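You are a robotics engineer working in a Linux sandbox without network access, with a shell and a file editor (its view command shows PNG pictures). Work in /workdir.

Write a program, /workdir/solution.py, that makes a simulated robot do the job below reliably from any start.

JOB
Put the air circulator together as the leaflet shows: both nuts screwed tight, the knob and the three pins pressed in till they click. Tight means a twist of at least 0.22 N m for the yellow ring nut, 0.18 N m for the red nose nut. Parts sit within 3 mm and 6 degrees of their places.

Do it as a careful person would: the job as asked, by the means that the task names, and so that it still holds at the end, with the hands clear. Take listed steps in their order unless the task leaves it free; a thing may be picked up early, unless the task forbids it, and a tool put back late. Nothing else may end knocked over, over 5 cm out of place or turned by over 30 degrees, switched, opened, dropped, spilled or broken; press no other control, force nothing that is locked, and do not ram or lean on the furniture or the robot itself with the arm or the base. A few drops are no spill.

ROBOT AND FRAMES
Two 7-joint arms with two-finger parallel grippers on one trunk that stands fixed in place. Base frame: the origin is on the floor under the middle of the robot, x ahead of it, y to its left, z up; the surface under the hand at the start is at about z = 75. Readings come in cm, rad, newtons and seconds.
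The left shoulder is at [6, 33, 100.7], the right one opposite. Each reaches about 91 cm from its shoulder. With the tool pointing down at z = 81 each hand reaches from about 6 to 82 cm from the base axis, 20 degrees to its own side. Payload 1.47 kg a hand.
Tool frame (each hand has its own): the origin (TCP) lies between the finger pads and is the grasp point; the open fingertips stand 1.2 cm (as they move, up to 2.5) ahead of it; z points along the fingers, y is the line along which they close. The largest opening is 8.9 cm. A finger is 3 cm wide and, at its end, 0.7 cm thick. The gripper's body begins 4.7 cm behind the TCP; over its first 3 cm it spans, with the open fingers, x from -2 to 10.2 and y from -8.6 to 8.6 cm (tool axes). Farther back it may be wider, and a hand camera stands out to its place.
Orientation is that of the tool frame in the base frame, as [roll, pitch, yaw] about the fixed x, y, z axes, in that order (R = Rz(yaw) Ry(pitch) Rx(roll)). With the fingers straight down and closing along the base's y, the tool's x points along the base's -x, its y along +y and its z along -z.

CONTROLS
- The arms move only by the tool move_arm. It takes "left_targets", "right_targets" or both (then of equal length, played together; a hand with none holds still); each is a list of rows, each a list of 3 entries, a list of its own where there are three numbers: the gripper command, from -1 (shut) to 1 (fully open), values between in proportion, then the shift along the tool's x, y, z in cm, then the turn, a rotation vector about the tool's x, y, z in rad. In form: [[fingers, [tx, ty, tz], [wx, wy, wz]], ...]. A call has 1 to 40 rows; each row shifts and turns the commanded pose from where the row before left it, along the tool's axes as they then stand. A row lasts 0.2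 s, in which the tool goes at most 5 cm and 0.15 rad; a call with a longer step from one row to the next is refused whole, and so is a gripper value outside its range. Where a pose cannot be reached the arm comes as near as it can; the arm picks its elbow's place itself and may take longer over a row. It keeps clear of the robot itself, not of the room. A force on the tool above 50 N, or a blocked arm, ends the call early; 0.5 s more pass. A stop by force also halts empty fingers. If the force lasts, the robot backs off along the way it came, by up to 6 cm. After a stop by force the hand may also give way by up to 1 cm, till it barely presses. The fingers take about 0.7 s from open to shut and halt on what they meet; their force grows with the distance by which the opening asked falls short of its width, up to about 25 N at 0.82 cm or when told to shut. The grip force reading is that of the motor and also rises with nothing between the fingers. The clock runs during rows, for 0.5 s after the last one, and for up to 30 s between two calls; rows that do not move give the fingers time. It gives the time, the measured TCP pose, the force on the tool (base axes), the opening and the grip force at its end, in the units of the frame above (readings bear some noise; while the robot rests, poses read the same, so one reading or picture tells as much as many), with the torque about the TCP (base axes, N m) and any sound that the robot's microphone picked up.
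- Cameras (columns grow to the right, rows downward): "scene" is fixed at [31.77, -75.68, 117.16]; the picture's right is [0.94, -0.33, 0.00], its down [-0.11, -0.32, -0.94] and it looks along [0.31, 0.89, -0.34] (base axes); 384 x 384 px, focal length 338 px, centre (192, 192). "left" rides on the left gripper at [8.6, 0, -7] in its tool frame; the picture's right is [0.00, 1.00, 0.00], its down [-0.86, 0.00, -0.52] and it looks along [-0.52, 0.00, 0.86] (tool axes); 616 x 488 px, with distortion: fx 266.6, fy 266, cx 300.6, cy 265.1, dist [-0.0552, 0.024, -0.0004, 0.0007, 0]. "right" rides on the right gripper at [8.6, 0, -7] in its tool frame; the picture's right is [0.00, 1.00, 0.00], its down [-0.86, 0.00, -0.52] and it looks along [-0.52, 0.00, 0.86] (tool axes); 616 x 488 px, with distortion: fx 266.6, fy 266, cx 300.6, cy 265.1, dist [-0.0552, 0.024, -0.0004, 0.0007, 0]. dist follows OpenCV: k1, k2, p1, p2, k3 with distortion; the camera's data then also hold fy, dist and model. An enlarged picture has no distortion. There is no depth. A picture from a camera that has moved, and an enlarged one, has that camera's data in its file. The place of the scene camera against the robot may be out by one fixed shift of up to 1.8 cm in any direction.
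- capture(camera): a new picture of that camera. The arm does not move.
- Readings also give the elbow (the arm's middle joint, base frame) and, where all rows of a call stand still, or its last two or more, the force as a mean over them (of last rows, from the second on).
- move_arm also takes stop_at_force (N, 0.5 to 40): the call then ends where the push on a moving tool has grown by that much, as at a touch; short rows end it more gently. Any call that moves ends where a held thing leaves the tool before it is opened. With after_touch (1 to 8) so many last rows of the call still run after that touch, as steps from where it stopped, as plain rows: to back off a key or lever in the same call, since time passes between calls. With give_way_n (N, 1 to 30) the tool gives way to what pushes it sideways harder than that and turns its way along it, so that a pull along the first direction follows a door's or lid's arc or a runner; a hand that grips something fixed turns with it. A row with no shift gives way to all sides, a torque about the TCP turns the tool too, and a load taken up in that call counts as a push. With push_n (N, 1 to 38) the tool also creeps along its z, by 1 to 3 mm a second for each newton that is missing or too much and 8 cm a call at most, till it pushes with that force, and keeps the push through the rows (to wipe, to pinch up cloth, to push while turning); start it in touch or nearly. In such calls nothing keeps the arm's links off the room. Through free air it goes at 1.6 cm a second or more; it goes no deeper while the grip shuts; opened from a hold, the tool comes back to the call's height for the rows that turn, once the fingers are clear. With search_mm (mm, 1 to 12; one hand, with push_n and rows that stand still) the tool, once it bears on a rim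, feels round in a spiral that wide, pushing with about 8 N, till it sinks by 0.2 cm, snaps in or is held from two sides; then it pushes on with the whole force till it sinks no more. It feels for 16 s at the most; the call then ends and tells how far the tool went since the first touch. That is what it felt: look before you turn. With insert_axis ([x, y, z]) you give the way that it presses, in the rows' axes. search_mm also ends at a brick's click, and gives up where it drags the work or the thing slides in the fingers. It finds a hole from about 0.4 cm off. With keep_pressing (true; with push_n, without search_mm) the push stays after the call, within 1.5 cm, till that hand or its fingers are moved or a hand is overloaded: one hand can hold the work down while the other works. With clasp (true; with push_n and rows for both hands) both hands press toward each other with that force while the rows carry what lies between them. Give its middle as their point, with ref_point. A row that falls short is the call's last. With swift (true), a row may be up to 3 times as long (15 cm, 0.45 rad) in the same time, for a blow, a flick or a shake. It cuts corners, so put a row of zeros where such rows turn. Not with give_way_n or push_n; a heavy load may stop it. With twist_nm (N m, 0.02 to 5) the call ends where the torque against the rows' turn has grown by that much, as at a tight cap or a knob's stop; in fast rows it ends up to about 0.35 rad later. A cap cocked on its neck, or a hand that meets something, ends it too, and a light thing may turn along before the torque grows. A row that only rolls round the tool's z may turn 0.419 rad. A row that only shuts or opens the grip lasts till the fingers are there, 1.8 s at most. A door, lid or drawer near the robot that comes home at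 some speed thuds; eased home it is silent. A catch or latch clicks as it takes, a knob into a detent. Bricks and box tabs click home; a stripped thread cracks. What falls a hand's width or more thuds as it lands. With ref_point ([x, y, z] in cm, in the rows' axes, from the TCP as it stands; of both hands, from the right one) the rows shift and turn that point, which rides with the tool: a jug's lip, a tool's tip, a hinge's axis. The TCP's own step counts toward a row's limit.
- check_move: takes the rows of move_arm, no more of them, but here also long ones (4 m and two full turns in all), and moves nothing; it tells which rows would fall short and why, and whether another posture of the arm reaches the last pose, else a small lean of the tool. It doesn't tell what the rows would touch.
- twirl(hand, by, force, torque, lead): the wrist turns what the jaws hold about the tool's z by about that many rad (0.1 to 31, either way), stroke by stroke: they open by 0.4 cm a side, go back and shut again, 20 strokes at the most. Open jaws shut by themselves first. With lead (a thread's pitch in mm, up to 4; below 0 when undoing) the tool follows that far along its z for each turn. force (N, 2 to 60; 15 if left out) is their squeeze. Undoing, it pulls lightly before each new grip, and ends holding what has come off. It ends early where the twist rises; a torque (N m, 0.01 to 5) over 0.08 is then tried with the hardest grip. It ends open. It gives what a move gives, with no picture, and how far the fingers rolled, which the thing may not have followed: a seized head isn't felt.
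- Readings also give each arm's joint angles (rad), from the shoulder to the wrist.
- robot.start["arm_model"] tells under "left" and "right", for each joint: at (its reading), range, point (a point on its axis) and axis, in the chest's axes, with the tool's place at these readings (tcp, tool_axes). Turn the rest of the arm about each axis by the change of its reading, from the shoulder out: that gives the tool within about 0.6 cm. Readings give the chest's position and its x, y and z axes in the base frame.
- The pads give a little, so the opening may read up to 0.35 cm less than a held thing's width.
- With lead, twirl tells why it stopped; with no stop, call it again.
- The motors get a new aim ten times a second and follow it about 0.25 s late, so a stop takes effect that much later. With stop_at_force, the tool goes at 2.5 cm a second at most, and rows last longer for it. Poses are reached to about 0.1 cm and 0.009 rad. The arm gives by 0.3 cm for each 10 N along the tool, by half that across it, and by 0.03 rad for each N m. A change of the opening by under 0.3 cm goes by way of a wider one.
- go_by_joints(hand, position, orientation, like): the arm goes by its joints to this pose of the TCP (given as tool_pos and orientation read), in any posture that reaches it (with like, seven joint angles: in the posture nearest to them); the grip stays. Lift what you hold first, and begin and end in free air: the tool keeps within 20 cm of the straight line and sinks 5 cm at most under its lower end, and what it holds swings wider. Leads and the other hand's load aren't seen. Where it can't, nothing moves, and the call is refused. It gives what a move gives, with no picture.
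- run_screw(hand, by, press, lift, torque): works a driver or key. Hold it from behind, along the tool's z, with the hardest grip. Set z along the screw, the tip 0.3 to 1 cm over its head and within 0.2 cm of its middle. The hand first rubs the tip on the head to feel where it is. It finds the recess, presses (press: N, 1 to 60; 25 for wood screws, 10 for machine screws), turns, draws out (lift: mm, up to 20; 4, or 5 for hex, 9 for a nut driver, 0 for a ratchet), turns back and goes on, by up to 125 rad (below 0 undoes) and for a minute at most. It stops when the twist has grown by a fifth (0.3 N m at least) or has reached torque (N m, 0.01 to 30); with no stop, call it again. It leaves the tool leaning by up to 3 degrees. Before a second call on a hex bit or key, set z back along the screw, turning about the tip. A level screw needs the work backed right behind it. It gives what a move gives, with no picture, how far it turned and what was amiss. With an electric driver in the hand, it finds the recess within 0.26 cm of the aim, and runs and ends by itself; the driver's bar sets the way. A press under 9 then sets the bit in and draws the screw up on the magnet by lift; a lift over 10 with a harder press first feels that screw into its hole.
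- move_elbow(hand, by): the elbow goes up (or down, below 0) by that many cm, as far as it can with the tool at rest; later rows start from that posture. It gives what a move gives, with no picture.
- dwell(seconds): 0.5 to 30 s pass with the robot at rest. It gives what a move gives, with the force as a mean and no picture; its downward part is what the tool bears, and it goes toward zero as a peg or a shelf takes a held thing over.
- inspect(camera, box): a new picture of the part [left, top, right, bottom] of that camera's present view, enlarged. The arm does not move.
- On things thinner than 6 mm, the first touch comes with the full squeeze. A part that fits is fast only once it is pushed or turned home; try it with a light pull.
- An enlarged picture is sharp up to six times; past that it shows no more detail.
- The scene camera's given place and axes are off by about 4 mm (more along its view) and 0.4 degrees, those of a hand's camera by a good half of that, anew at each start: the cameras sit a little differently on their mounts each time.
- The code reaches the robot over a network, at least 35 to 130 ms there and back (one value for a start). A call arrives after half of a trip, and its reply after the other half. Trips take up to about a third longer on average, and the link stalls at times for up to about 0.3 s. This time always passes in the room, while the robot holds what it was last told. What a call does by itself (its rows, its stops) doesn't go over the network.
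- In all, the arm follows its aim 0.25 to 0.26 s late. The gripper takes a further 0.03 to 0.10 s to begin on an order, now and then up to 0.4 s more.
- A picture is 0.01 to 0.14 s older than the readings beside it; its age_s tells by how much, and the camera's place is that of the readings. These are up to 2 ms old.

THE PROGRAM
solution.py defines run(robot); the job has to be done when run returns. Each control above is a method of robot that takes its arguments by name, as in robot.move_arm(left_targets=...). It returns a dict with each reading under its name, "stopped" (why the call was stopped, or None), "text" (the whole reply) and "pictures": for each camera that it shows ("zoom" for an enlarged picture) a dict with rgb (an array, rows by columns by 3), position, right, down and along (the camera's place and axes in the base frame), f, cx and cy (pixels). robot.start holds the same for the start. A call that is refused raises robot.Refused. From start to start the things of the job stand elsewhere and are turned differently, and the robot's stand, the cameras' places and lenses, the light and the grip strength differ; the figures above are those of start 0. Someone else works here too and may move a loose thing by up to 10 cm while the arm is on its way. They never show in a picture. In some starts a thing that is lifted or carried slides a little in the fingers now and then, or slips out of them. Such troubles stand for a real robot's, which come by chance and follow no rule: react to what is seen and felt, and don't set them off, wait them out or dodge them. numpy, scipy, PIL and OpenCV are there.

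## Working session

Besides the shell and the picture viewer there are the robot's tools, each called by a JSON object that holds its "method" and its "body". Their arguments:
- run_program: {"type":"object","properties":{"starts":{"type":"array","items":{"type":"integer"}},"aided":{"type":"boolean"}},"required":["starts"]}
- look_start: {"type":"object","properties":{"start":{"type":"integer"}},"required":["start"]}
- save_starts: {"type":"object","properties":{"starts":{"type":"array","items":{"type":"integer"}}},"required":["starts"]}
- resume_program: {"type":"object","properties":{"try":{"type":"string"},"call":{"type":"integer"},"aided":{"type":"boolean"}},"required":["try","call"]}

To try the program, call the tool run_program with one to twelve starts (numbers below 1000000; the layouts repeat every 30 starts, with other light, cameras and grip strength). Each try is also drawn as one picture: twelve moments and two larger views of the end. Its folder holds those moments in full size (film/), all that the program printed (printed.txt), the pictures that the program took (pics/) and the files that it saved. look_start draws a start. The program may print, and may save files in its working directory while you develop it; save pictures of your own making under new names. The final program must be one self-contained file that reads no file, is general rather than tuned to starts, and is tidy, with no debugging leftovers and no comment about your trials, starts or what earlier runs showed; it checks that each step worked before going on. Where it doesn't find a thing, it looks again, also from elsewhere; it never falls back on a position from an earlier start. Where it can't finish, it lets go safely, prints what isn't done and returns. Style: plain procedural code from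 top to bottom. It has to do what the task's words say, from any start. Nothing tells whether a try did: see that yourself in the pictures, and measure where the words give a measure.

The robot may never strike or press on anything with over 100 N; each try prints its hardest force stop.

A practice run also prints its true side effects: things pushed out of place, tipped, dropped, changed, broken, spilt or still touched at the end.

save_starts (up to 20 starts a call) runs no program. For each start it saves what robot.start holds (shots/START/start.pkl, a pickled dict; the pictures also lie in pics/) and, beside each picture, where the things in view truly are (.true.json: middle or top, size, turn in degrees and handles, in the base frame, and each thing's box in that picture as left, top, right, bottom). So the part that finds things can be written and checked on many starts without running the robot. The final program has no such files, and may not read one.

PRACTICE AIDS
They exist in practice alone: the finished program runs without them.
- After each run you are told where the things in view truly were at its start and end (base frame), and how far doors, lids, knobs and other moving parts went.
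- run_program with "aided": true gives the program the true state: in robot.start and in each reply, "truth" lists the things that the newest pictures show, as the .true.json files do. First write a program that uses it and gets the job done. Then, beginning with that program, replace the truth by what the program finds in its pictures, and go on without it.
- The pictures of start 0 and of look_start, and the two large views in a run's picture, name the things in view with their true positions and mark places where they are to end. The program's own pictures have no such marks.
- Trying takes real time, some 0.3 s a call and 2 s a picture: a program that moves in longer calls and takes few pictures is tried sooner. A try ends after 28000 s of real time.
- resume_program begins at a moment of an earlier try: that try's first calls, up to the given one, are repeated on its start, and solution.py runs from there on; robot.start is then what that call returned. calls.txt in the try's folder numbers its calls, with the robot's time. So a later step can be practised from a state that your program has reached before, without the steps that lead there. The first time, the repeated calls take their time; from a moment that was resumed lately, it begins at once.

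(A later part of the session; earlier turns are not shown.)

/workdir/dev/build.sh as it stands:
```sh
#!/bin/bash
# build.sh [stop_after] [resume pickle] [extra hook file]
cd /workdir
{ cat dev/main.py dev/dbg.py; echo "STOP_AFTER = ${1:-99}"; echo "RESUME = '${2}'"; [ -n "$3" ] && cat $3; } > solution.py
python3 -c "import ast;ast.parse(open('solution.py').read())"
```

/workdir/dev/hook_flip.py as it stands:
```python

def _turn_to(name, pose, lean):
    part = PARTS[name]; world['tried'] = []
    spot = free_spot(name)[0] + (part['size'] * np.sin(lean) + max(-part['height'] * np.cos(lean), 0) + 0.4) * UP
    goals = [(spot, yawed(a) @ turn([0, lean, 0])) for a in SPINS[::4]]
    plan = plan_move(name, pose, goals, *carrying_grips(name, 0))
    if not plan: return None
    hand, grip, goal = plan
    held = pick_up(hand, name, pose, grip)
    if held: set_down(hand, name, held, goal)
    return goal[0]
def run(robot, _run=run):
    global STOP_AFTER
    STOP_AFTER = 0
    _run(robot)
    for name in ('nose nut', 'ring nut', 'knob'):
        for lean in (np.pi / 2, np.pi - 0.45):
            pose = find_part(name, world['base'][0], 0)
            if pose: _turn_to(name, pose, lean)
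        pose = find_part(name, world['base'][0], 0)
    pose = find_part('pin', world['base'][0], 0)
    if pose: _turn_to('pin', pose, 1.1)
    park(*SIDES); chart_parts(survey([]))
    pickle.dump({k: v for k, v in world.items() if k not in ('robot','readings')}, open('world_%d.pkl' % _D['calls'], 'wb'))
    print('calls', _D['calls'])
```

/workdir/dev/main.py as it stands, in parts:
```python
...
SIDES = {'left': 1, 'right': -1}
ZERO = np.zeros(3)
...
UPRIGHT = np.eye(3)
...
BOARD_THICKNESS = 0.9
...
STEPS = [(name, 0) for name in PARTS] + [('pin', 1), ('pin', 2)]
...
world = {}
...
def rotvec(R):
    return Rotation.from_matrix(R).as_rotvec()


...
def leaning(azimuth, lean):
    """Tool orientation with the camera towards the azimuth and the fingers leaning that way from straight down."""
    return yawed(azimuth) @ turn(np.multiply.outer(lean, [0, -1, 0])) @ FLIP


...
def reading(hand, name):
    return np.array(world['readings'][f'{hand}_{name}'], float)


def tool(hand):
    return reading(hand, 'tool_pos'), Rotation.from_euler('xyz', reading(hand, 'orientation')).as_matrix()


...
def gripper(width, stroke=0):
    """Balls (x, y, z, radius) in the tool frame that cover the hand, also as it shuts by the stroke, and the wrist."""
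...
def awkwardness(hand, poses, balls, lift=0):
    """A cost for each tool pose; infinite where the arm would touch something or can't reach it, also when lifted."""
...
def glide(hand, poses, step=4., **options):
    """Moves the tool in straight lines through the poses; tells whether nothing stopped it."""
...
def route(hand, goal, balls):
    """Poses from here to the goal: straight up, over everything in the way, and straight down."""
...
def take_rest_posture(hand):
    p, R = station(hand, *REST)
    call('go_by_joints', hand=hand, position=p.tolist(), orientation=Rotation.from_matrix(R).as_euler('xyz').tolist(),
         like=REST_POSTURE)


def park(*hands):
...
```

```bash
cd /workdir; awk '/===== pin 1/{f=1} f' runs/031_start48/log.txt | grep -v "move_ \|go_by\|look_at_fan\|> find_part\|> pick_up\|> inspect_seat\|track_fan" | sed -E 's/ +/ /g; s/moved \[[^]]*\] //' | cut -c1-170 | head -130; grep -n "=====" runs/031_start48/log.txt | cut -c1-80
```

```text
 267 838.5 ===== pin 1
 271 847.4 chart pin:46/-40=0.85,59/-26=0.82,47/-42=0.38,60/-27=0.24
 275 857.7 fit#49 fit_round_part pin score 0.84 [ 59.31 -25.49 76.17] tilt 0.5 yaw 0.0 | err [-0.1 0.21 0.27] yaw 129 tilt 0
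 275 857.7 < find_part [ 59.3 -25.5 75.9]
 275 857.7 plan pin R+30 grip [ 0.3 -0.08 4.54] roll 0.1>-0.5 stretch 35>61 
 277 861.2 fit#50 pick_up pin score 0.73 [ 59.43 -25.65 75.9 ] tilt 0.1 yaw -151.0 | err [ 0.03 0.05 -0. ] yaw 129 tilt 0
 282 867.8 < pick_up [-1.96 0. 4.04]
 282 867.8 > insert right pin [-1.96 0. 4.04] [75.82 1.05 88.68]
 283 871.2 < insert False
 283 871.2 > set_down right pin [-1.96 0. 4.04] [ 51.5 -11.25 75.9 ]
 285 875.3 < set_down None
 294 894.9 fit#52 inspect_seat pin score 0.26 [75.92 1.06 87.81] tilt 2.1 yaw 0.0 | err [14.97 -8.75 -0.79] yaw -73 tilt 0
 294 894.9 < inspect_seat (None, False)
 298 905.7 chart pin:69/-13=0.90,46/-40=0.80,47/-42=0.33
 302 913.6 fit#53 fit_round_part pin score 0.34 [ 69.31 -12.69 74.93] tilt 9.2 yaw 0.4 | err [ 0.46 0.37 -0.87] yaw 206 tilt 90
 302 913.6 fit#54 fit_round_part pin score 0.68 [ 67.89 -13.61 76.59] tilt 87.7 yaw 8.9 | err [0.06 0.16 0.79] yaw 206 tilt 90
 302 913.6 fit#55 <genexpr> pin foot score 0.59 [ 67.85 -13.67 76.55] tilt 88.8 yaw -4.9 
 302 913.6 < find_part [ 67.89 -13.61 76.69]
 302 913.6 plan pin NONE
 302 913.6 > move_aside pin [ 67.89 -13.61 76.69]
 302 913.6 plan pin R+135 grip [-2.28 0. 0.89] roll 0.2>-0.4 stretch 44>31 lean 45>45 goal tilt 90
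 304 925.5 fit#56 pick_up pin score 0.63 [ 67.96 -13.7 76.7 ] tilt 90.0 yaw 26.4 | err [0.12 0.08 0.9 ] yaw 206 tilt 90
 309 932.7 < pick_up [-2.21 0. 0.98]
 309 932.7 > set_down right pin [-2.21 0. 0.98] [ 51.5 -11.25 77.1 ]
 311 940.1 fit#57 measure_in_hand pin score 0.84 [ 51.47 -11.34 79.53] tilt 88.9 yaw -48.0 | err [-0.15 0.18 0.43] yaw -48 tilt 90
 315 947.4 < set_down None
 315 947.4 < move_aside None
 319 953.6 chart pin:46/-40=0.85,50/-10=0.61,47/-42=0.31,50/-8=0.25
 323 963.0 fit#58 fit_round_part pin score 0.37 [50.2 -9.84 74.68] tilt 3.1 yaw -0.0 | err [-0.4 0.53 -1.12] yaw -45 tilt 90
 323 963.0 fit#59 fit_round_part pin score 0.64 [ 51.48 -11.09 76.58] tilt 89.8 yaw -170.4 | err [-0.05 0.11 0.78] yaw -45 tilt 90
 323 963.0 fit#60 <genexpr> pin foot score 0.68 [ 51.53 -11.16 76.51] tilt 89.0 yaw 151.9 
 323 963.0 < find_part [ 51.48 -11.09 76.69]
 323 963.0 plan pin NONE
 323 963.0 > move_aside pin [ 51.48 -11.09 76.69]
 323 963.0 plan pin L-35 grip [-2.1 0. 3. ] roll 0.0>-1.6 stretch 38>58 lean 55>35 goal tilt 0
 326 982.6 fit#61 pick_up pin score 0.64 [ 51.47 -11.16 76.69] tilt 90.0 yaw 136.1 | err [-0.07 0.04 0.89] yaw -45 tilt 90
 330 988.2 < pick_up [0.08 0. 3.58]
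 330 988.2 > set_down left pin [0.08 0. 3.58] [ 51.5 -11.25 75.9 ]
 353 1027.2 < set_down None
 353 1027.2 < move_aside None
 358 1036.4 chart pin:45/10=0.87,46/-40=0.80,46/-42=0.35,45/8=0.19
 362 1046.1 fit#62 fit_round_part pin score 0.38 [45.06 9.65 74.82] tilt 2.8 yaw 0.0 | err [-0.3 0.46 -0.78] yaw -67 tilt 90
 362 1046.1 fit#63 fit_round_part pin score 0.64 [45.72 7.95 76.68] tilt 85.0 yaw 119.8 | err [-0.09 -0.06 1.08] yaw -67 tilt 90
 362 1046.1 fit#64 <genexpr> pin foot score 0.61 [45.73 7.95 76.66] tilt 86.3 yaw 122.0 
 362 1046.1 < find_part [45.72 7.95 76.69]
 362 1046.1 plan pin NONE
 362 1046.1 > move_aside pin [45.72 7.95 76.69]
 362 1046.1 plan pin L-35 grip [-2.1 0. 3. ] roll -0.6>-1.6 stretch 26>58 lean 55>35 goal tilt 0
 364 1057.8 fit#65 pick_up pin score 0.68 [45.73 7.99 76.69] tilt 90.0 yaw 113.2 | err [-0.08 -0.02 1.09] yaw -67 tilt 90
 369 1064.2 < pick_up [0.03 0. 3.65]
 369 1064.2 > set_down left pin [0.03 0. 3.65] [ 51.5 -11.25 75.9 ]
 385 1096.2 < set_down None
 385 1096.2 < move_aside None
 390 1106.5 chart pin:46/-40=0.80,49/-4=0.76,47/-42=0.38
 394 1116.1 fit#66 fit_round_part pin score 0.14 [48.43 -5.42 75.5 ] tilt 3.5 yaw -0.0 | err [-0.89 -0.89 -0.1 ] yaw -85 tilt 90
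 394 1116.1 fit#67 fit_round_part pin score 0.65 [49.44 -5.61 76.72] tilt 90.5 yaw -30.2 | err [-0.06 0.19 1.12] yaw -85 tilt 90
 394 1116.1 < find_part [49.44 -5.61 76.69]
 394 1116.1 plan pin NONE
 394 1116.1 > move_aside pin [49.44 -5.61 76.69]
 394 1116.1 plan pin NONE
 394 1116.1 plan pin NONE
 394 1116.1 plan pin NONE
 394 1116.1 plan pin NONE
 394 1116.1 plan pin NONE
 394 1116.1 < move_aside None
 398 1131.0 chart pin:46/-40=0.80,49/-4=0.77,47/-42=0.34
 402 1139.8 fit#68 fit_round_part pin score 0.75 [ 46.42 -39.74 75.84] tilt 2.2 yaw -0.0 | err [-0.03 -0.04 -0.06] yaw 162 tilt 0
 402 1139.8 < find_part [ 46.35 -39.74 75.9 ]
 402 1139.8 plan pin R+30 grip [0.27 0.16 4.54] roll 0.6>-0.5 stretch 24>61 
 404 1143.7 fit#69 pick_up pin score 0.76 [ 46.42 -39.66 75.91] tilt 0.1 yaw 175.9 | err [0.02 0.04 0.01] yaw 162 tilt 0
 408 1149.3 < pick_up [-2. -0. 4.1]
 408 1149.3 > insert right pin [-2. -0. 4.1] [75.82 1.09 88.68]
 410 1154.1 fit#70 measure_in_hand pin score 0.83 [75.87 1.05 91.77] tilt 3.5 yaw 179.9 | err [-0.01 -0.04 -0.03] yaw 135 tilt 1
 416 1165.4 < insert True
 426 1189.8 fit#72 inspect_seat pin score 0.81 [75.95 1.06 88.72] tilt 2.6 yaw 0.0 | err [-0.11 0.06 0.12] yaw 135 tilt 1
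 426 1189.8 < inspect_seat ([75.95 1.06 88.72], True)
 426 1189.8 ===== pin ok R+30 x14
 426 1189.8 ===== pin 2
 430 1200.8 chart pin:49/-4=0.74
 434 1210.2 fit#73 fit_round_part pin score 0.34 [49.14 -3.84 74.61] tilt 4.2 yaw 0.1 | err [-0.17 0.63 -0.99] yaw -85 tilt 90
 434 1210.2 fit#74 fit_round_part pin score 0.65 [49.4 -5.66 76.63] tilt 90.9 yaw -86.7 | err [-0.11 0.13 1.03] yaw -85 tilt 90
 434 1210.2 < find_part [49.4 -5.66 76.69]
 434 1210.2 plan pin NONE
 434 1210.2 > move_aside pin [49.4 -5.66 76.69]
 434 1210.2 plan pin L-85 grip [-2.05 0. 0.93] roll -0.8>-0.3 stretch 48>53 lean 5>5 goal tilt 90
 438 1230.2 fit#75 pick_up pin score 0.57 [49.38 -5.81 76.69] tilt 90.0 yaw 95.1 | err [-0.13 -0.01 1.09] yaw -85 tilt 90
 443 1236.7 < pick_up [0.75 0. 2.12]
 443 1236.7 > set_down left pin [0.75 0. 2.12] [ 51.5 -11.5 77.1]
 445 1240.5 fit#76 measure_in_hand pin score 0.74 [ 51.23 -11.5 79.9 ] tilt 86.4 yaw 166.3 | err [-0.22 0.04 0.9 ] yaw -14 tilt 91
 449 1247.8 < set_down None
 449 1247.8 < move_aside None
 453 1254.3 chart pin:50/-11=0.57
 457 1263.4 fit#77 fit_round_part pin score 0.39 [ 49.86 -11.3 74.59] tilt 6.7 yaw -0.0 | err [-0.61 0.15 -1.01] yaw -15 tilt 90
 457 1263.4 fit#78 fit_round_part pin score 0.63 [ 51.66 -11.71 76.71] tilt 90.1 yaw 15.8 | err [-0.09 -0.06 1.11] yaw -15 tilt 90
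 457 1263.4 fit#79 <genexpr> pin foot score 0.62 [ 51.79 -11.65 76.63] tilt 89.7 yaw 149.5 
 457 1263.4 < find_part [ 51.66 -11.71 76.69]
 457 1263.4 plan pin R+46 grip [-2.27 0. 3.03] roll 2.4>0.6 stretch 31>39 lean 44>46 goal tilt 0
 459 1274.9 fit#80 pick_up pin score 0.80 [ 51.31 -11.46 76.63] tilt 89.9 yaw 164.1 | err [-0.44 0.19 1.03] yaw -15 tilt 90
 463 1280.5 < pick_up [-0.61 0. 3.73]
 463 1280.5 > insert right pin [-0.61 0. 3.73] [60.65 -7.58 88.68]
 465 1287.1 fit#81 measure_in_hand pin score 0.79 [60.56 -7.54 91.34] tilt 0.3 yaw -120.0 | err [-0.04 0.05 0.24] yaw 195 tilt 0
 469 1301.4 < insert True
 479 1318.3 fit#83 inspect_seat pin score 0.79 [60.81 -7.69 88.74] tilt 0.4 yaw 0.0 | err [0. 0.02 0.14] yaw 194 tilt 0
 479 1318.3 < inspect_seat ([60.81 -7.69 88.74], True)
 479 1318.3 ===== pin ok R+46 x3
17:  18   32.5 ===== knob 0
54:  47   92.8 ===== knob ok L+0 
68:  57  112.0 ===== rear guard 0
113:  90  176.9 ===== rear  ok L+0 
114:  90  176.9 ===== ring nut 0
167: 132  407.3 ===== ring  ok L+0 
168: 132  407.3 ===== impeller 0
212: 168  488.5 ===== impel ok L+15 
213: 168  488.5 ===== nose nut 0
260: 205  705.6 ===== nose  ok L+0 
261: 205  705.6 ===== front guard 0
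300: 233  764.1 ===== front ok R+15 
301: 233  764.1 ===== pin 0
343: 267  838.5 ===== pin ok L+0 
344: 267  838.5 ===== pin 1
559: 426 1189.8 ===== pin ok R+30 x14
560: 426 1189.8 ===== pin 2
632: 479 1318.3 ===== pin ok R+46 x3
```

```bash
cd /workdir; W=300 dev/lg 031_start48 323 386 | grep -v fit#; grep -n "leaves\|left the tool\|slip" runs/031_start4[89]/log.txt | cut -c1-260
```

```text
 323 963.0 < find_part [51.48 -11.09 76.69]
 323 963.0 plan pin NONE
 323 963.0 > move_aside pin [51.48 -11.09 76.69]
 323 963.0 plan pin L-35 grip [-2.1 0. 3.] roll 0.0>-1.6 stretch 38>58 lean 55>35 goal tilt 0
 323 963.0 > pick_up left pin [51.48 -11.09 76.69] [-2.1 0. 3.]
 324 976.8 move_ r 25 [36.04 -41.85 108.1] F [0.1 -0.1 0.5] w 8.89 J-0.0,-1.0,-0.5,2.7,0.2,1.0,-1.1 
 325 982.6 move_ l 23 [49.17 -9.05 82.29] F [-0.9 1. -0.3] w 3.36 J3.1,-1.1,-2.0,2.2,0.6,-1.0,-1.2 
 327 985.0 move_ l 8 stop=5 [49.48 -9.02 78.8] F [-0.4 1.5 -0.2] w 3.36 J3.1,-1.2,-2.0,2.2,0.5,-1.0,-1.2 
 328 985.8 move_ l 1 stop=5 [49.33 -9.08 78.69] F [0.1 0.1 0.3] w 3.36 J3.1,-1.2,-2.0,2.2,0.5,-1.0,-1.2 
 329 986.8 move_ l 1 [49.33 -9.09 78.68] F [0.5 0.2 -0.5] w 1.59 J3.1,-1.2,-2.0,2.2,0.5,-1.0,-1.2 
 330 988.2 move_ l 4 stop=9 [49.29 -9.13 80.32] F [-0.3 -0.4 0.1] w 1.59 J3.0,-1.2,-2.0,2.2,0.5,-1.0,-1.2 
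 330 988.2 < pick_up [0.08 0. 3.58]
 330 988.2 > set_down left pin [0.08 0. 3.58] [51.5 -11.25 75.9]
 331 990.0 move_ l 26 [49.33 -9.58 85.69] F [-0.6 0.6 -0.3] w 1.59 J3.1,-1.4,-1.6,2.0,0.9,-1.3,-2.0 left SHORT: row 6 (row 6: joint 1 at its end (1 is at the shoulder); short by 0.2 cm and 0.07 rad)
 332 991.1 move_ l 22 [49.33 -9.57 85.66] F [-0.1 0. 0.3] w 1.59 J3.1,-1.4,-1.6,2.0,0.9,-1.3,-2.0 left SHORT: row 2 (row 2: joint 1 at its end (1 is at the shoulder); short by 0.2 cm and 0.087 rad)
 333 996.3 move_ l 23 [36.29 41.98 108.19] F [-0.8 -0.5 -0.8] w 1.59 J1.5,-1.6,-0.6,2.3,2.1,-1.5,-2.9 
 334 996.3 REFUSED go_by_joints refused: it found no way there; nothing moved
 335 999.5 move_ l 23 [43.23 13.85 98.54] F [0.4 0.3 -0.2] w 1.59 J2.6,-1.1,-1.2,2.2,1.6,-1.7,-3.1 left SHORT: row 12 (row 12: joint 6, 7 at its end (1 is at the shoulder); short by 0.7 cm and 0.035 rad)
 336 1000.5 move_ l 13 [43.11 13.6 98.45] F [-0.8 0.1 0.] w 1.59 J2.6,-1.1,-1.2,2.2,1.6,-1.7,-3.1 left SHORT: row 2 (row 2: joint 6, 7 at its end (1 is at the shoulder); short by 2.1 cm and 0.087 rad)
 337 1001.9 move_ l 40 stop=5 [43.15 12.34 97.41] F [-0.7 -0.6 -0.2] w 1.59 J2.7,-1.1,-1.3,2.2,1.6,-1.6,-3.1 left SHORT: row 4 (row 4: joint 6, 7 at its end (1 is at the shoulder); short by 0.5 cm and 0.017 rad)
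 338 1002.9 move_ l 27 stop=5 [43.25 11.85 97.24] F [-0.5 -0.6 0.3] w 1.59 J2.7,-1.1,-1.3,2.2,1.6,-1.7,-3.1 left SHORT: row 2 (row 2: joint 6, 7 at its end (1 is at the shoulder); short by 0.6 cm and 0.017 rad)
 339 1003.9 move_ l 40 stop=5 [43.3 11.4 96.89] F [-0.3 0.1 -0.5] w 1.59 J2.7,-1.1,-1.3,2.2,1.6,-1.7,-3.1 left SHORT: row 2 (row 2: joint 6, 7 at its end (1 is at the shoulder); short by 0.3 cm and 0.017 rad)
 340 1005.0 move_ l 23 stop=5 [43.35 10.92 96.62] F [0.6 0.6 -0.4] w 1.59 J2.8,-1.1,-1.3,2.2,1.6,-1.7,-3.1 left SHORT: row 2 (row 2: joint 6, 7 at its end (1 is at the shoulder); short by 0.6 cm and 0.017 rad)
 341 1006.0 move_ l 40 stop=5 [43.32 10.63 96.47] F [0. 0.6 -0.1] w 1.59 J2.8,-1.1,-1.4,2.1,1.6,-1.7,-3.1 left SHORT: row 2 (row 2: joint 6, 7 at its end (1 is at the shoulder); short by 0.6 cm and 0.017 rad)
 342 1007.0 move_ l 20 stop=5 [43.38 10.2 96.2] F [0. 0.3 0.4] w 1.59 J2.8,-1.1,-1.4,2.1,1.6,-1.6,-3.1 left SHORT: row 2 (row 2: joint 6, 7 at its end (1 is at the shoulder); short by 0.6 cm and 0.017 rad)
 343 1008.0 move_ l 40 stop=5 [43.45 9.72 95.81] F [0.5 -0.2 0.] w 1.59 J2.8,-1.1,-1.4,2.1,1.6,-1.7,-3.1 left SHORT: row 2 (row 2: joint 6, 7 at its end (1 is at the shoulder); short by 0.4 cm and 0.017 rad)
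 344 1009.0 move_ l 19 stop=5 [43.5 9.26 95.62] F [-0.2 -0.6 0.] w 1.59 J2.8,-1.0,-1.4,2.1,1.6,-1.6,-3.1 left SHORT: row 2 (row 2: joint 6, 7 at its end (1 is at the shoulder); short by 0.6 cm and 0.017 rad)
 345 1010.0 move_ l 40 stop=5 [43.47 8.92 95.22] F [0.4 0.4 0.3] w 1.59 J2.9,-1.0,-1.4,2.1,1.6,-1.6,-3.1 left SHORT: row 2 (row 2: joint 6, 7 at its end (1 is at the shoulder); short by 0.5 cm and 0.017 rad)
 346 1011.0 move_ l 17 stop=5 [43.52 8.46 95.09] F [0. -0.2 0.5] w 1.59 J2.9,-1.0,-1.4,2.1,1.6,-1.6,-3.1 left SHORT: row 2 (row 2: joint 6, 7 at its end (1 is at the shoulder); short by 0.6 cm and 0.017 rad)
 347 1012.0 move_ l 40 stop=5 [43.53 8.12 94.67] F [-0.5 0.3 -0.4] w 1.59 J2.9,-1.0,-1.5,2.1,1.6,-1.6,-3.1 left SHORT: row 2 (row 2: joint 6, 7 at its end (1 is at the shoulder); short by 0.5 cm and 0.017 rad)
 348 1012.9 move_ l 15 stop=5 [43.57 7.97 94.58] F [0.8 0.4 1.] w 1.59 J2.9,-1.0,-1.5,2.1,1.6,-1.6,-3.1 left SHORT: row 1 (row 1: joint 6, 7 at its end (1 is at the shoulder); short by 0.3 cm and 0.017 rad)
 349 1013.9 move_ l 40 stop=5 [43.61 7.44 94.18] F [0.6 0.5 0.2] w 1.59 J2.9,-1.0,-1.5,2.1,1.6,-1.6,-3.1 left SHORT: row 2 (row 2: joint 6, 7 at its end (1 is at the shoulder); short by 0.5 cm and 0.017 rad)
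 350 1014.7 move_ l 13 stop=5 [43.6 7.21 94.09] F [-0.5 0.4 0.7] w 1.59 J3.0,-1.0,-1.5,2.0,1.6,-1.6,-3.1 left SHORT: row 1 (row 1: joint 6, 7 at its end (1 is at the shoulder); short by 0.3 cm and 0.017 rad)
 351 1023.2 move_ l 40 stop=2 [43.65 7.31 79.11] F [-0.3 0.6 0.5] w 1.59 J3.1,-1.2,-1.9,2.2,1.3,-1.5,-2.8 STOP39: TOUCH
 352 1024.4 move_ l 1 [43.65 7.31 79.11] F [0.6 0.2 -0.2] w 3.34 J3.1,-1.2,-1.9,2.2,1.3,-1.5,-2.8 
 353 1027.2 move_ l 11 stop=12 [43.73 7.4 83.21] F [-0.8 -0.6 -0.1] w 3.34 J3.0,-1.0,-1.8,2.2,1.5,-1.4,-2.9 
 353 1027.2 < set_down None
 353 1027.2 < move_aside None
 353 1027.2 > find_part pin [75.82 1.09 88.68] 3
 354 1031.6 move_ l 18 [35.84 42.02 107.91] F [-0.1 0. -0.9] w 3.34 J1.5,-1.6,-0.6,2.3,2.1,-1.5,-2.9 
 355 1035.2 go_by l 0 [35.89 41.99 107.94] F [0. 0.5 -0.1] w 3.34 J-0.1,-1.0,-0.5,2.7,0.3,1.0,-1.1 
 356 1036.4 move_ l 1 [35.94 41.96 107.96] F [0.2 0.1 -0.3] w 8.86 J-0.1,-1.0,-0.5,2.7,0.3,1.0,-1.1 
 358 1036.4 chart pin:45/10=0.87,46/-40=0.80,46/-42=0.35,45/8=0.19
 359 1041.8 move_ l 16 [44.54 9.45 89.18] F [-0.6 0.1 0.1] w 8.86 J0.1,0.0,0.4,2.2,-0.0,0.9,-0.2 
 361 1046.1 move_ l 18 [36.53 7.08 85.62] F [-0.5 -0.4 -0.1] w 8.86 J-0.3,-0.4,1.2,2.7,-1.0,0.4,2.0 
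 362 1046.1 < find_part [45.72 7.95 76.69]
 362 1046.1 plan pin NONE
 362 1046.1 > move_aside pin [45.72 7.95 76.69]
 362 1046.1 plan pin L-35 grip [-2.1 0. 3.] roll -0.6>-1.6 stretch 26>58 lean 55>35 goal tilt 0
 362 1046.1 > pick_up left pin [45.72 7.95 76.69] [-2.1 0. 3.]
 363 1057.8 move_ l 24 [44.59 10.74 82.21] F [-0.4 0.5 -0.6] w 3.38 J-2.2,-0.8,2.2,2.5,-1.1,-1.5,0.4 
 365 1059.9 move_ l 7 stop=5 [44.57 10.61 78.81] F [0.4 0.3 1.2] w 3.38 J-2.3,-0.9,2.4,2.4,-1.0,-1.5,0.3 
 366 1060.8 move_ l 1 stop=5 [44.64 10.82 78.82] F [-1. 0.3 0.5] w 3.38 J-2.3,-0.9,2.4,2.5,-1.0,-1.5,0.3 
 367 1061.6 move_ l 1 stop=5 [44.57 10.79 78.77] F [0.7 0.2 -0.2] w 3.38 J-2.3,-0.9,2.4,2.5,-1.0,-1.5,0.3 
 368 1062.8 move_ l 1 [44.53 10.74 78.76] F [1.3 -0.5 1.] w 1.59 J-2.3,-0.9,2.4,2.4,-1.0,-1.5,0.3 
 369 1064.2 move_ l 4 stop=9 [44.56 10.65 80.26] F [0.6 -0.2 0.1] w 1.59 J-2.4,-0.8,2.4,2.5,-1.1,-1.4,0.3 
 369 1064.2 < pick_up [0.03 0. 3.65]
 369 1064.2 > set_down left pin [0.03 0. 3.65] [51.5 -11.25 75.9]
 370 1068.6 move_ l 22 [48.89 -8.69 85.88] F [0. 0.7 0.2] w 1.59 J-2.0,-1.4,1.8,0.4,-2.3,-1.4,1.7 left SHORT: row 18 (row 18: the arm is stretched; short by 0.3 cm and 0.017 rad)
 371 1069.6 move_ l 6 [48.9 -8.71 85.89] F [0. 0.2 0.6] w 1.59 J-2.0,-1.4,1.8,0.4,-2.3,-1.4,1.7 left SHORT: row 2 (row 2: the arm is stretched; short by 1.1 cm and 0.087 rad)
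 372 1074.7 move_ l 22 [35.9 42.02 107.87] F [0.6 0.3 -0.3] w 1.59 J-1.0,-0.3,0.0,2.3,-2.3,-1.3,1.3 
 373 1074.7 REFUSED go_by_joints refused: it found no way there; nothing moved
 374 1079.8 move_ l 23 [48.26 -6.61 88.84] F [-0.1 0.4 -0.6] w 1.59 J-1.9,-1.5,1.3,0.5,-2.0,-1.6,1.5 left SHORT: row 20 (row 20: the arm is stretched; short by 1.1 cm and 0.035 rad)
 375 1080.9 move_ l 6 [48.19 -6.73 88.9] F [0. 0. -0.3] w 1.59 J-2.0,-1.5,1.3,0.5,-2.0,-1.6,1.5 left SHORT: row 2 (row 2: joint 6 at its end (1 is at the shoulder); short by 1.5 cm and 0.052 rad)
 376 1081.9 move_ l 23 stop=5 [48.09 -6.86 88.58] F [-0.2 -0.7 1.] w 1.59 J-2.0,-1.5,1.3,0.3,-1.9,-1.6,1.6 left SHORT: row 2 (row 2: joint 6 at its end (1 is at the shoulder); short by 0.6 cm and 0.017 rad)
 377 1082.9 move_ l 22 stop=5 [48.12 -7.03 88.14] F [-0.3 -0.2 -0.9] w 1.59 J-2.0,-1.5,1.3,0.5,-1.9,-1.6,1.5 left SHORT: row 2 (row 2: joint 6 at its end (1 is at the shoulder); short by 0.5 cm and 0.017 rad)
 378 1083.9 move_ l 22 stop=5 [48.08 -7.14 87.86] F [-0.5 -0.7 -0.4] w 1.59 J-2.0,-1.5,1.2,0.5,-1.9,-1.6,1.5 left SHORT: row 2 (row 2: joint 6 at its end (1 is at the shoulder); short by 0.5 cm and 0.0 rad)
 379 1085.0 move_ l 21 stop=5 [47.95 -7.19 87.43] F [-0.2 0.4 0.1] w 1.59 J-2.0,-1.5,1.2,0.5,-1.8,-1.6,1.5 left SHORT: row 2 (row 2: joint 6 at its end (1 is at the shoulder); short by 0.6 cm and 0.017 rad)
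 380 1085.8 move_ l 20 stop=5 [47.96 -7.2 87.34] F [0.9 0. -0.2] w 1.59 J-2.0,-1.5,1.2,0.5,-1.8,-1.6,1.5 left SHORT: row 1 (row 1: joint 6 at its end (1 is at the shoulder); short by 0.4 cm and 0.0 rad)
 381 1086.6 move_ l 20 stop=5 [47.93 -7.17 87.13] F [0.6 -0.2 0.4] w 1.59 J-2.0,-1.5,1.2,0.5,-1.8,-1.6,1.5 left SHORT: row 1 (row 1: joint 6 at its end (1 is at the shoulder); short by 0.3 cm and 0.0 rad)
 382 1087.4 move_ l 20 stop=5 [47.95 -7.19 87.03] F [0. -0.3 -0.8] w 1.59 J-2.0,-1.5,1.2,0.5,-1.8,-1.6,1.5 left SHORT: row 1 (row 1: joint 6 at its end (1 is at the shoulder); short by 0.4 cm and 0.0 rad)
 383 1092.4 move_ l 24 stop=2 [47.79 -7.22 79.04] F [-0.4 -0.6 0.2] w 1.59 J-1.9,-1.7,1.2,0.7,-1.7,-1.5,1.5 STOP22: TOUCH
 384 1093.4 move_ l 1 [47.8 -7.22 79.06] F [0.1 -0.7 1.4] w 3.38 J-1.9,-1.7,1.2,0.7,-1.7,-1.5,1.5 
 385 1096.2 move_ l 11 stop=12 [47.84 -7.27 82.97] F [0. -0.6 -0.7] w 3.38 J-1.9,-1.6,1.1,0.6,-1.7,-1.6,1.5 
 385 1096.2 < set_down None
 385 1096.2 < move_aside None
 385 1096.2 > find_part pin [75.82 1.09 88.68] 4
 386 1101.3 move_ l 21 [36.13 42.17 108.16] F [-0.7 0.5 0.2] w 3.38 J-1.7,-0.3,0.6,2.3,-2.2,-1.4,1.1 
runs/031_start48/log.txt:364: 283  871.2      move_ r 16  [71.81 -4.57 99.23] F [-0.7  1.1 -1.7] w 0.01 J-2.0,-0.8,2.2,1.4,0.6,0.8,0.1 STOP14: the held thing left the tool heard: thud
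runs/031_start49/log.txt:358: 278  841.3      move_ l 18  [ 49.47 -20.75  94.23] F [0.5 1.  1.1] w 0.0 J0.4,0.7,0.8,1.4,-0.9,1.0,1.0 STOP7: the held thing left the tool
runs/031_start49/log.txt:429: 331  943.8      move_ r 12  [56.67 -9.03 98.31] F [ 0.3 -0.4  0.4] w 0.0 J-0.3,0.5,1.0,1.6,-0.4,1.3,-0.3 STOP12: the held thing left the tool heard: thud
```

```bash
cd /workdir; cat dev/hook_flip3.py; cat > /tmp/hook_check.py <<'EOF'

def run(robot):
    start = robot.start
    world.clear()
    world.update({
        'robot': robot, 'readings': start, 'chance': np.random.default_rng(0),
        'shoulders': {hand: np.add(start['chest position'], start['arm_model'][hand]['point'][0]) for hand in SIDES},
        'fingers': dict.fromkeys(SIDES, 1.), 'mount error': dict.fromkeys(SIDES, (ZERO, UPRIGHT)), 'cameras': {},
        'green': {}, 'level': 75 + BOARD_THICKNESS, 'clicks': 0, 'tried': [], 'put down': [], 'loose': [], 'fitted': [],
        'to do': list(STEPS), 'areas': [], 'base': (np.array([200., 0, 0]), UPRIGHT)})
    for hand in SIDES:
        take_rest_posture(hand)
    rng = np.random.default_rng(int(os.getcwd().split('start')[-1]))
    for k in range(14):
        hand = 'left' if k % 2 else 'right'
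        goal = np.array([rng.uniform(42, 60), rng.uniform(-12, 12), 96.]), leaning(rng.uniform(-3, 3), rng.choice([-.9, -.7, .7, .9]))
        if not np.isfinite(awkwardness(hand, (goal[0][None], goal[1][None]), gripper(3))[0]): continue
        poses = route(hand, goal, gripper(3))
        p, R = tool(hand); rows = []
        for q, Q in poses:
            rows.append([1., (R.T @ (q - p)).tolist(), rotvec(R.T @ Q).tolist()]); p, R = q, Q
        t = time.time(); r = robot.check_move(**{hand + '_targets': rows[:40]})
        print(k, len(rows), 'CHECK %.1fs' % (time.time() - t), {a: b for a, b in r.items() if a not in ('text',)} if k < 2 else r.get('stopped'), r['text'][:500])
        glide(hand, poses)
        print('   ACTUAL miss %.2f %.3f' % (norm(tool(hand)[0] - goal[0]), norm(rotvec(goal[1].T @ tool(hand)[1]))), reading(hand, 'joint angles'))
        park(hand)
EOF
dev/build.sh 99 '' /tmp/hook_check.py
```

```text
exec(open('/workdir/dev/hook_flip.py').read().split('def run(')[0])
_gb = get_bearings
def get_bearings():
    r = _gb()
    if r and int(os.getcwd().split('start')[-1]) in (44, 45, 46):
        for lean in (np.pi / 2, np.pi, np.pi):
            pose = find_part('pin', world['base'][0], 0)
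            if pose and tilt(pose[1]) < 2.8: _turn_to('pin', pose, lean)
        _log('HOOK DONE', pose and tilt(pose[1]))
        park(*SIDES); chart_parts(survey([]))
    return r
```

{"method": "run_program", "body": {"starts": [48], "aided": true}}

```text
start 48: the program ran to its end; ended at 70 s after 20 calls; force stops 0; side effects: none; picture: runs/032_start48/film.png
truly, at the start (base frame, cm): air circulator base middle [64.6, 1.0, 83.6], turned -90.0 degrees; white rear guard middle [72.5, 31.0, 78.2], turned -90.0 degrees; blue impeller middle [53.4, 37.8, 77.4], turned -94.0 degrees; black front guard middle [72.5, -29.0, 78.6], turned -90.0 degrees; grey speed knob middle [48.5, -18.2, 76.8], turned -146.0 degrees; yellow ring nut middle [68.3, 15.5, 76.6], turned 88.0 degrees; red nose nut middle [48.7, 8.8, 76.9], turned -8.0 degrees; orange push pin middle [51.0, -23.6, 77.2], turned -165.0 degrees; orange push pin middle [46.4, -39.7, 77.2], turned 72.0 degrees; orange push pin middle [59.4, -25.7, 77.2], turned 39.0 degrees; green work board middle [64.0, 1.0, 76.0], turned -90.0 degrees
truly, at the end (base frame, cm): air circulator base middle [64.6, 1.0, 83.6], turned -90.0 degrees; white rear guard middle [72.5, 31.0, 78.2], turned -90.0 degrees; blue impeller middle [53.4, 37.8, 77.4], turned -94.0 degrees; black front guard middle [72.5, -29.0, 78.6], turned -90.0 degrees; grey speed knob middle [48.5, -18.2, 76.8], turned -146.0 degrees; yellow ring nut middle [68.3, 15.5, 76.6], turned 88.0 degrees; red nose nut middle [48.7, 8.8, 76.9], turned -8.0 degrees; orange push pin middle [51.0, -23.6, 77.2], turned -165.0 degrees; orange push pin middle [46.4, -39.7, 77.2], turned 72.0 degrees; orange push pin middle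 [59.4, -25.7, 77.2], turned 39.0 degrees; base tier left door middle [58.6, 48.7, 87.1], turned to 0.0 degrees (shut 0.0, open 150.0); base tier left side panel middle [46.0, 68.8, 87.2], turned to 90.0 degrees (shut 0.0, open 90.0); base tier front snap bead middle [69.5, 48.9, 96.7], slid to 0.0 (shut 0.0, open 0.4); base tier door frame middle [69.5, 48.7, 84.6], turned to 90.0 degrees (shut 0.0, open 90.0)
truly, parts that move: base tier left door turns from 0 (shut) to 150 (open) degrees: 0 at the start, 0 to 0 on the way, 0 at the end; base tier left side panel turns from 0 (shut) to 90 (open) degrees: 90 at the start, 90 to 90 on the way, 90 at the end; base tier front snap bead slides from 0 (shut) to 4 (open) mm: 0 at the start, 0 to 0 on the way, 0 at the end; base tier door frame turns from 0 (shut) to 90 (open) degrees: 90 at the start, 90 to 90 on the way, 90 at the end
'size': [14.9, 14.4, 3.0], 'yaw': -94.0, 'tilt': 0, 'foot_top_z': [75.9, 78.9]}, {'name': 'black front guard', 'centre': [72.5, -29.0, 78.6], 'size': [19.8, 20.1, 5.5], 'yaw': -90.0, 'tilt': 0, 'foot_top_z': [75.9, 81.4]}, {'name': 'grey speed knob', 'centre': [48.5, -18.2, 76.8], 'size': [2.7, 2.7, 1.8], 'yaw': -146.0, 'tilt': 0, 'foot_top_z': [75.9, 77.6]}, {'name': 'yellow ring nut', 'centre': [68.3, 15.5, 76.6], 'size': [4.6, 4.6, 1.4], 'yaw': 88.0, 'tilt': 0, 'foot_top_z': [75.9, 77.3]}, {'name': 'red nose nut', 'centre': [48.7, 8.8, 76.9], 'size': [2.9, 2.9, 2.0], 'yaw': -8.0, 'tilt': 0, 'foot_top_z': [75.9, 77.8]}, {'name': 'orange push pin', 'centre': [51.0, -23.6, 77.2], 'size': [1.6, 1.6, 2.7], 'yaw': -165.0, 'tilt': 0, 'foot_top_z': [75.9, 78.5]}, {'name': 'orange push pin', 'centre': [46.4, -39.7, 77.2], 'size': [1.6, 1.6, 2.7], 'yaw': 72.0, 'tilt': 0, 'foot_top_z': [75.9, 78.5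]}, {'name': 'orange push pin', 'centre': [59.4, -25.7, 77.2], 'size': [1.6, 1.6, 2.7], 'yaw': 39.0, 'tilt': 0, 'foot_top_z': [75.9, 78.5]}, {'name': 'base tier left door', 'centre': [58.6, 48.7, 87.1], 'handles': [[67.9, 48.5, 87.1]], 'moves': 'turns', 'axis': [0.0, 0.0, -1.0], 'pivot': [48.2, 48.7, 79.0], 'now': 0.0, 'shut_open': [0.0, 150.0]}, {'name': 'base tier left side panel', 'centre': [46.0, 68.8, 87.2], 'handles': [[46.0, 68.8, 95.2]], 'moves': 'turns', 'axis': [0.0, -1.0, 0.0], 'pivot': [46.0, 68.8, 77.9], 'now': 90.0, 'shut_open': [0.0, 90.0]}, {'name': 'base tier front snap bead', 'centre': [69.5, 48.9, 96.7], 'moves': 'slides', 'axis': [0.0, 0.0, -1.0], 'now': 0.0, 'shut_open': [0.0, 0.4]}, {'name': 'base tier door frame', 'centre': [69.5, 48.7, 84.6], 'handles': [[69.5, 48.7, 96.3]], 'moves': 'turns', 'axis': [1.0, 0.0, 0.0], 'pivot': [69.5, 48.7, 76.8], 'now': 90.0, 'shut_open': [0.0, 90.0]}], 'pictures': {}} every row is in reach
   ACTUAL miss 0.35 0.005 [-1.1  -0.81  1.59  2.15  0.28  0.65  0.98]
4 16 CHECK 0.7s None every row is in reach
   ACTUAL miss 0.08 0.002 [ 1.3  -0.25 -0.61  2.5   1.63  0.15 -1.93]
7 18 CHECK 0.8s None every row is in reach
   ACTUAL miss 0.08 0.002 [ 0.23  0.39  0.59  1.71 -0.88  1.45 -0.99]
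8 23 CHECK 0.7s None every row is in reach
   ACTUAL miss 0.31 0.007 [ 0.63  0.51 -0.33  1.47  0.6   1.75 -2.48]
10 26 CHECK 0.8s None every row is in reach
   ACTUAL miss 0.28 0.003 [-1.52 -0.97  1.95  1.43  0.26  0.95  1.13]
13 30 CHECK 1.4s None every row is in reach
   ACTUAL miss 0.28 0.003 [-0.83 -1.04  1.61  2.    0.17  0.97  1.4 ]
```

```bash
cd /workdir; python3 - <<'EOF'
s=open('/tmp/hook_check.py').read()
a=s.index("    for k in range(14):")
s=s[:a]+'''    for k in range(22):
        hand = 'left' if k % 2 else 'right'
        for leg in range(2):
            while True:
                goal = np.array([rng.uniform(42, 58), rng.uniform(-14, 14), rng.uniform(93, 97)]), leaning(rng.uniform(-3.14, 3.14), rng.choice([-.95, -.7, .7, .95]))
                if np.isfinite(awkwardness(hand, (goal[0][None], goal[1][None]), gripper(3))[0]): break
            poses = route(hand, goal, gripper(3))
            p, R = tool(hand); rows = []
            for q, Q in poses[::-1][::1 + len(poses) // 20][::-1]:
                rows.append([1., (R.T @ (q - p)).tolist(), rotvec(R.T @ Q).tolist()]); p, R = q, Q
            r = robot.check_move(**{hand + '_targets': rows})
            glide(hand, poses)
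            miss = norm(tool(hand)[0] - goal[0]), norm(rotvec(goal[1].T @ tool(hand)[1]))
            text = r['text'].replace('every row is in reach', 'ok')
            print(k, leg, len(rows), text[:260], '| MISS' if miss[0] > .6 or miss[1] > .05 else '| ok', flush=True)
        park(hand)
    print(list(r))
'''
s=s.replace("'base': (np.array([200., 0, 0]), UPRIGHT)","'base': (np.array([67., 1, 75.9]), UPRIGHT)")
open('/tmp/hook_check.py','w').write(s)
EOF
dev/build.sh 99 '' /tmp/hook_check.py
```

```text
(no output)
```

{"method": "run_program", "body": {"starts": [48], "aided": true}}

```text
start 48: the program ran to its end; ended at 446 s after 129 calls; force stops 0; side effects: none; picture: runs/033_start48/film.png
truly, at the start (base frame, cm): air circulator base middle [64.6, 1.0, 83.6], turned -90.0 degrees; white rear guard middle [72.5, 31.0, 78.2], turned -90.0 degrees; blue impeller middle [53.4, 37.8, 77.4], turned -94.0 degrees; black front guard middle [72.5, -29.0, 78.6], turned -90.0 degrees; grey speed knob middle [48.5, -18.2, 76.8], turned -146.0 degrees; yellow ring nut middle [68.3, 15.5, 76.6], turned 88.0 degrees; red nose nut middle [48.7, 8.8, 76.9], turned -8.0 degrees; orange push pin middle [51.0, -23.6, 77.2], turned -165.0 degrees; orange push pin middle [46.4, -39.7, 77.2], turned 72.0 degrees; orange push pin middle [59.4, -25.7, 77.2], turned 39.0 degrees; green work board middle [64.0, 1.0, 76.0], turned -90.0 degrees
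truly, at the end (base frame, cm): air circulator base middle [64.6, 1.0, 83.6], turned -90.0 degrees; white rear guard middle [72.5, 31.0, 78.2], turned -90.0 degrees; blue impeller middle [53.4, 37.8, 77.4], turned -94.0 degrees; black front guard middle [72.5, -29.0, 78.6], turned -90.0 degrees; grey speed knob middle [48.5, -18.2, 76.8], turned -146.0 degrees; yellow ring nut middle [68.3, 15.5, 76.6], turned 88.0 degrees; red nose nut middle [48.7, 8.8, 76.9], turned -8.0 degrees; orange push pin middle [51.0, -23.6, 77.2], turned -165.0 degrees; orange push pin middle [46.4, -39.7, 77.2], turned 72.0 degrees; orange push pin middle [59.4, -25.7, 77.2], turned 39.0 degrees; base tier left door middle [58.6, 48.7, 87.1], turned to 0.0 degrees (shut 0.0, open 150.0); base tier left side panel middle [46.0, 68.8, 87.2], turned to 90.0 degrees (shut 0.0, open 90.0); base tier front snap bead middle [69.5, 48.9, 96.7], slid to 0.0 (shut 0.0, open 0.4); base tier door frame middle [69.5, 48.7, 84.6], turned to 90.0 degrees (shut 0.0, open 90.0)
truly, parts that move: base tier left door turns from 0 (shut) to 150 (open) degrees: 0 at the start, 0 to 0 on the way, 0 at the end; base tier left side panel turns from 0 (shut) to 90 (open) degrees: 90 at the start, 90 to 90 on the way, 90 at the end; base tier front snap bead slides from 0 (shut) to 4 (open) mm: 0 at the start, 0 to 0 on the way, 0 at the end; base tier door frame turns from 0 (shut) to 90 (open) degrees: 90 at the start, 90 to 90 on the way, 90 at the end; base tier right door turns from 0 (shut) to 150 (open) degrees: 0 at the start, 0 to 0 on the way, 0 at the end
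0 0 19 ok | ok
0 1 11 ok | ok
1 0 17 ok | ok
1 1 11 ok | ok
2 0 15 ok | ok
2 1 12 ok | ok
3 0 10 ok | ok
3 1 14 ok | ok
4 0 19 ok | ok
4 1 10 ok | ok
5 0 11 ok | ok
5 1 9 ok | ok
6 0 15 ok | ok
6 1 12 ok | ok
7 0 11 ok | ok
7 1 9 ok | ok
8 0 17 ok | ok
8 1 17 ok | ok
9 0 12 ok | ok
9 1 17 ok | ok
10 0 12 ok | ok
10 1 19 ok | ok
11 0 16 ok | ok
11 1 12 ok | ok
12 0 17 ok | ok
12 1 15 ok | ok
13 0 17 ok | ok
13 1 15 ok | ok
14 0 12 ok | ok
14 1 11 ok | ok
15 0 18 ok | ok
15 1 17 ok | ok
16 0 11 ok | ok
16 1 11 ok | ok
17 0 19 ok | ok
17 1 14 ok | ok
18 0 16 ok | ok
18 1 14 ok | ok
19 0 12 ok | ok
19 1 13 ok | ok
20 0 16 ok | ok
20 1 12 ok | ok
21 0 11 ok | ok
21 1 14 ok | ok
['stopped', 'text', 'every row is in reach', 'truth', 'pictures']
```

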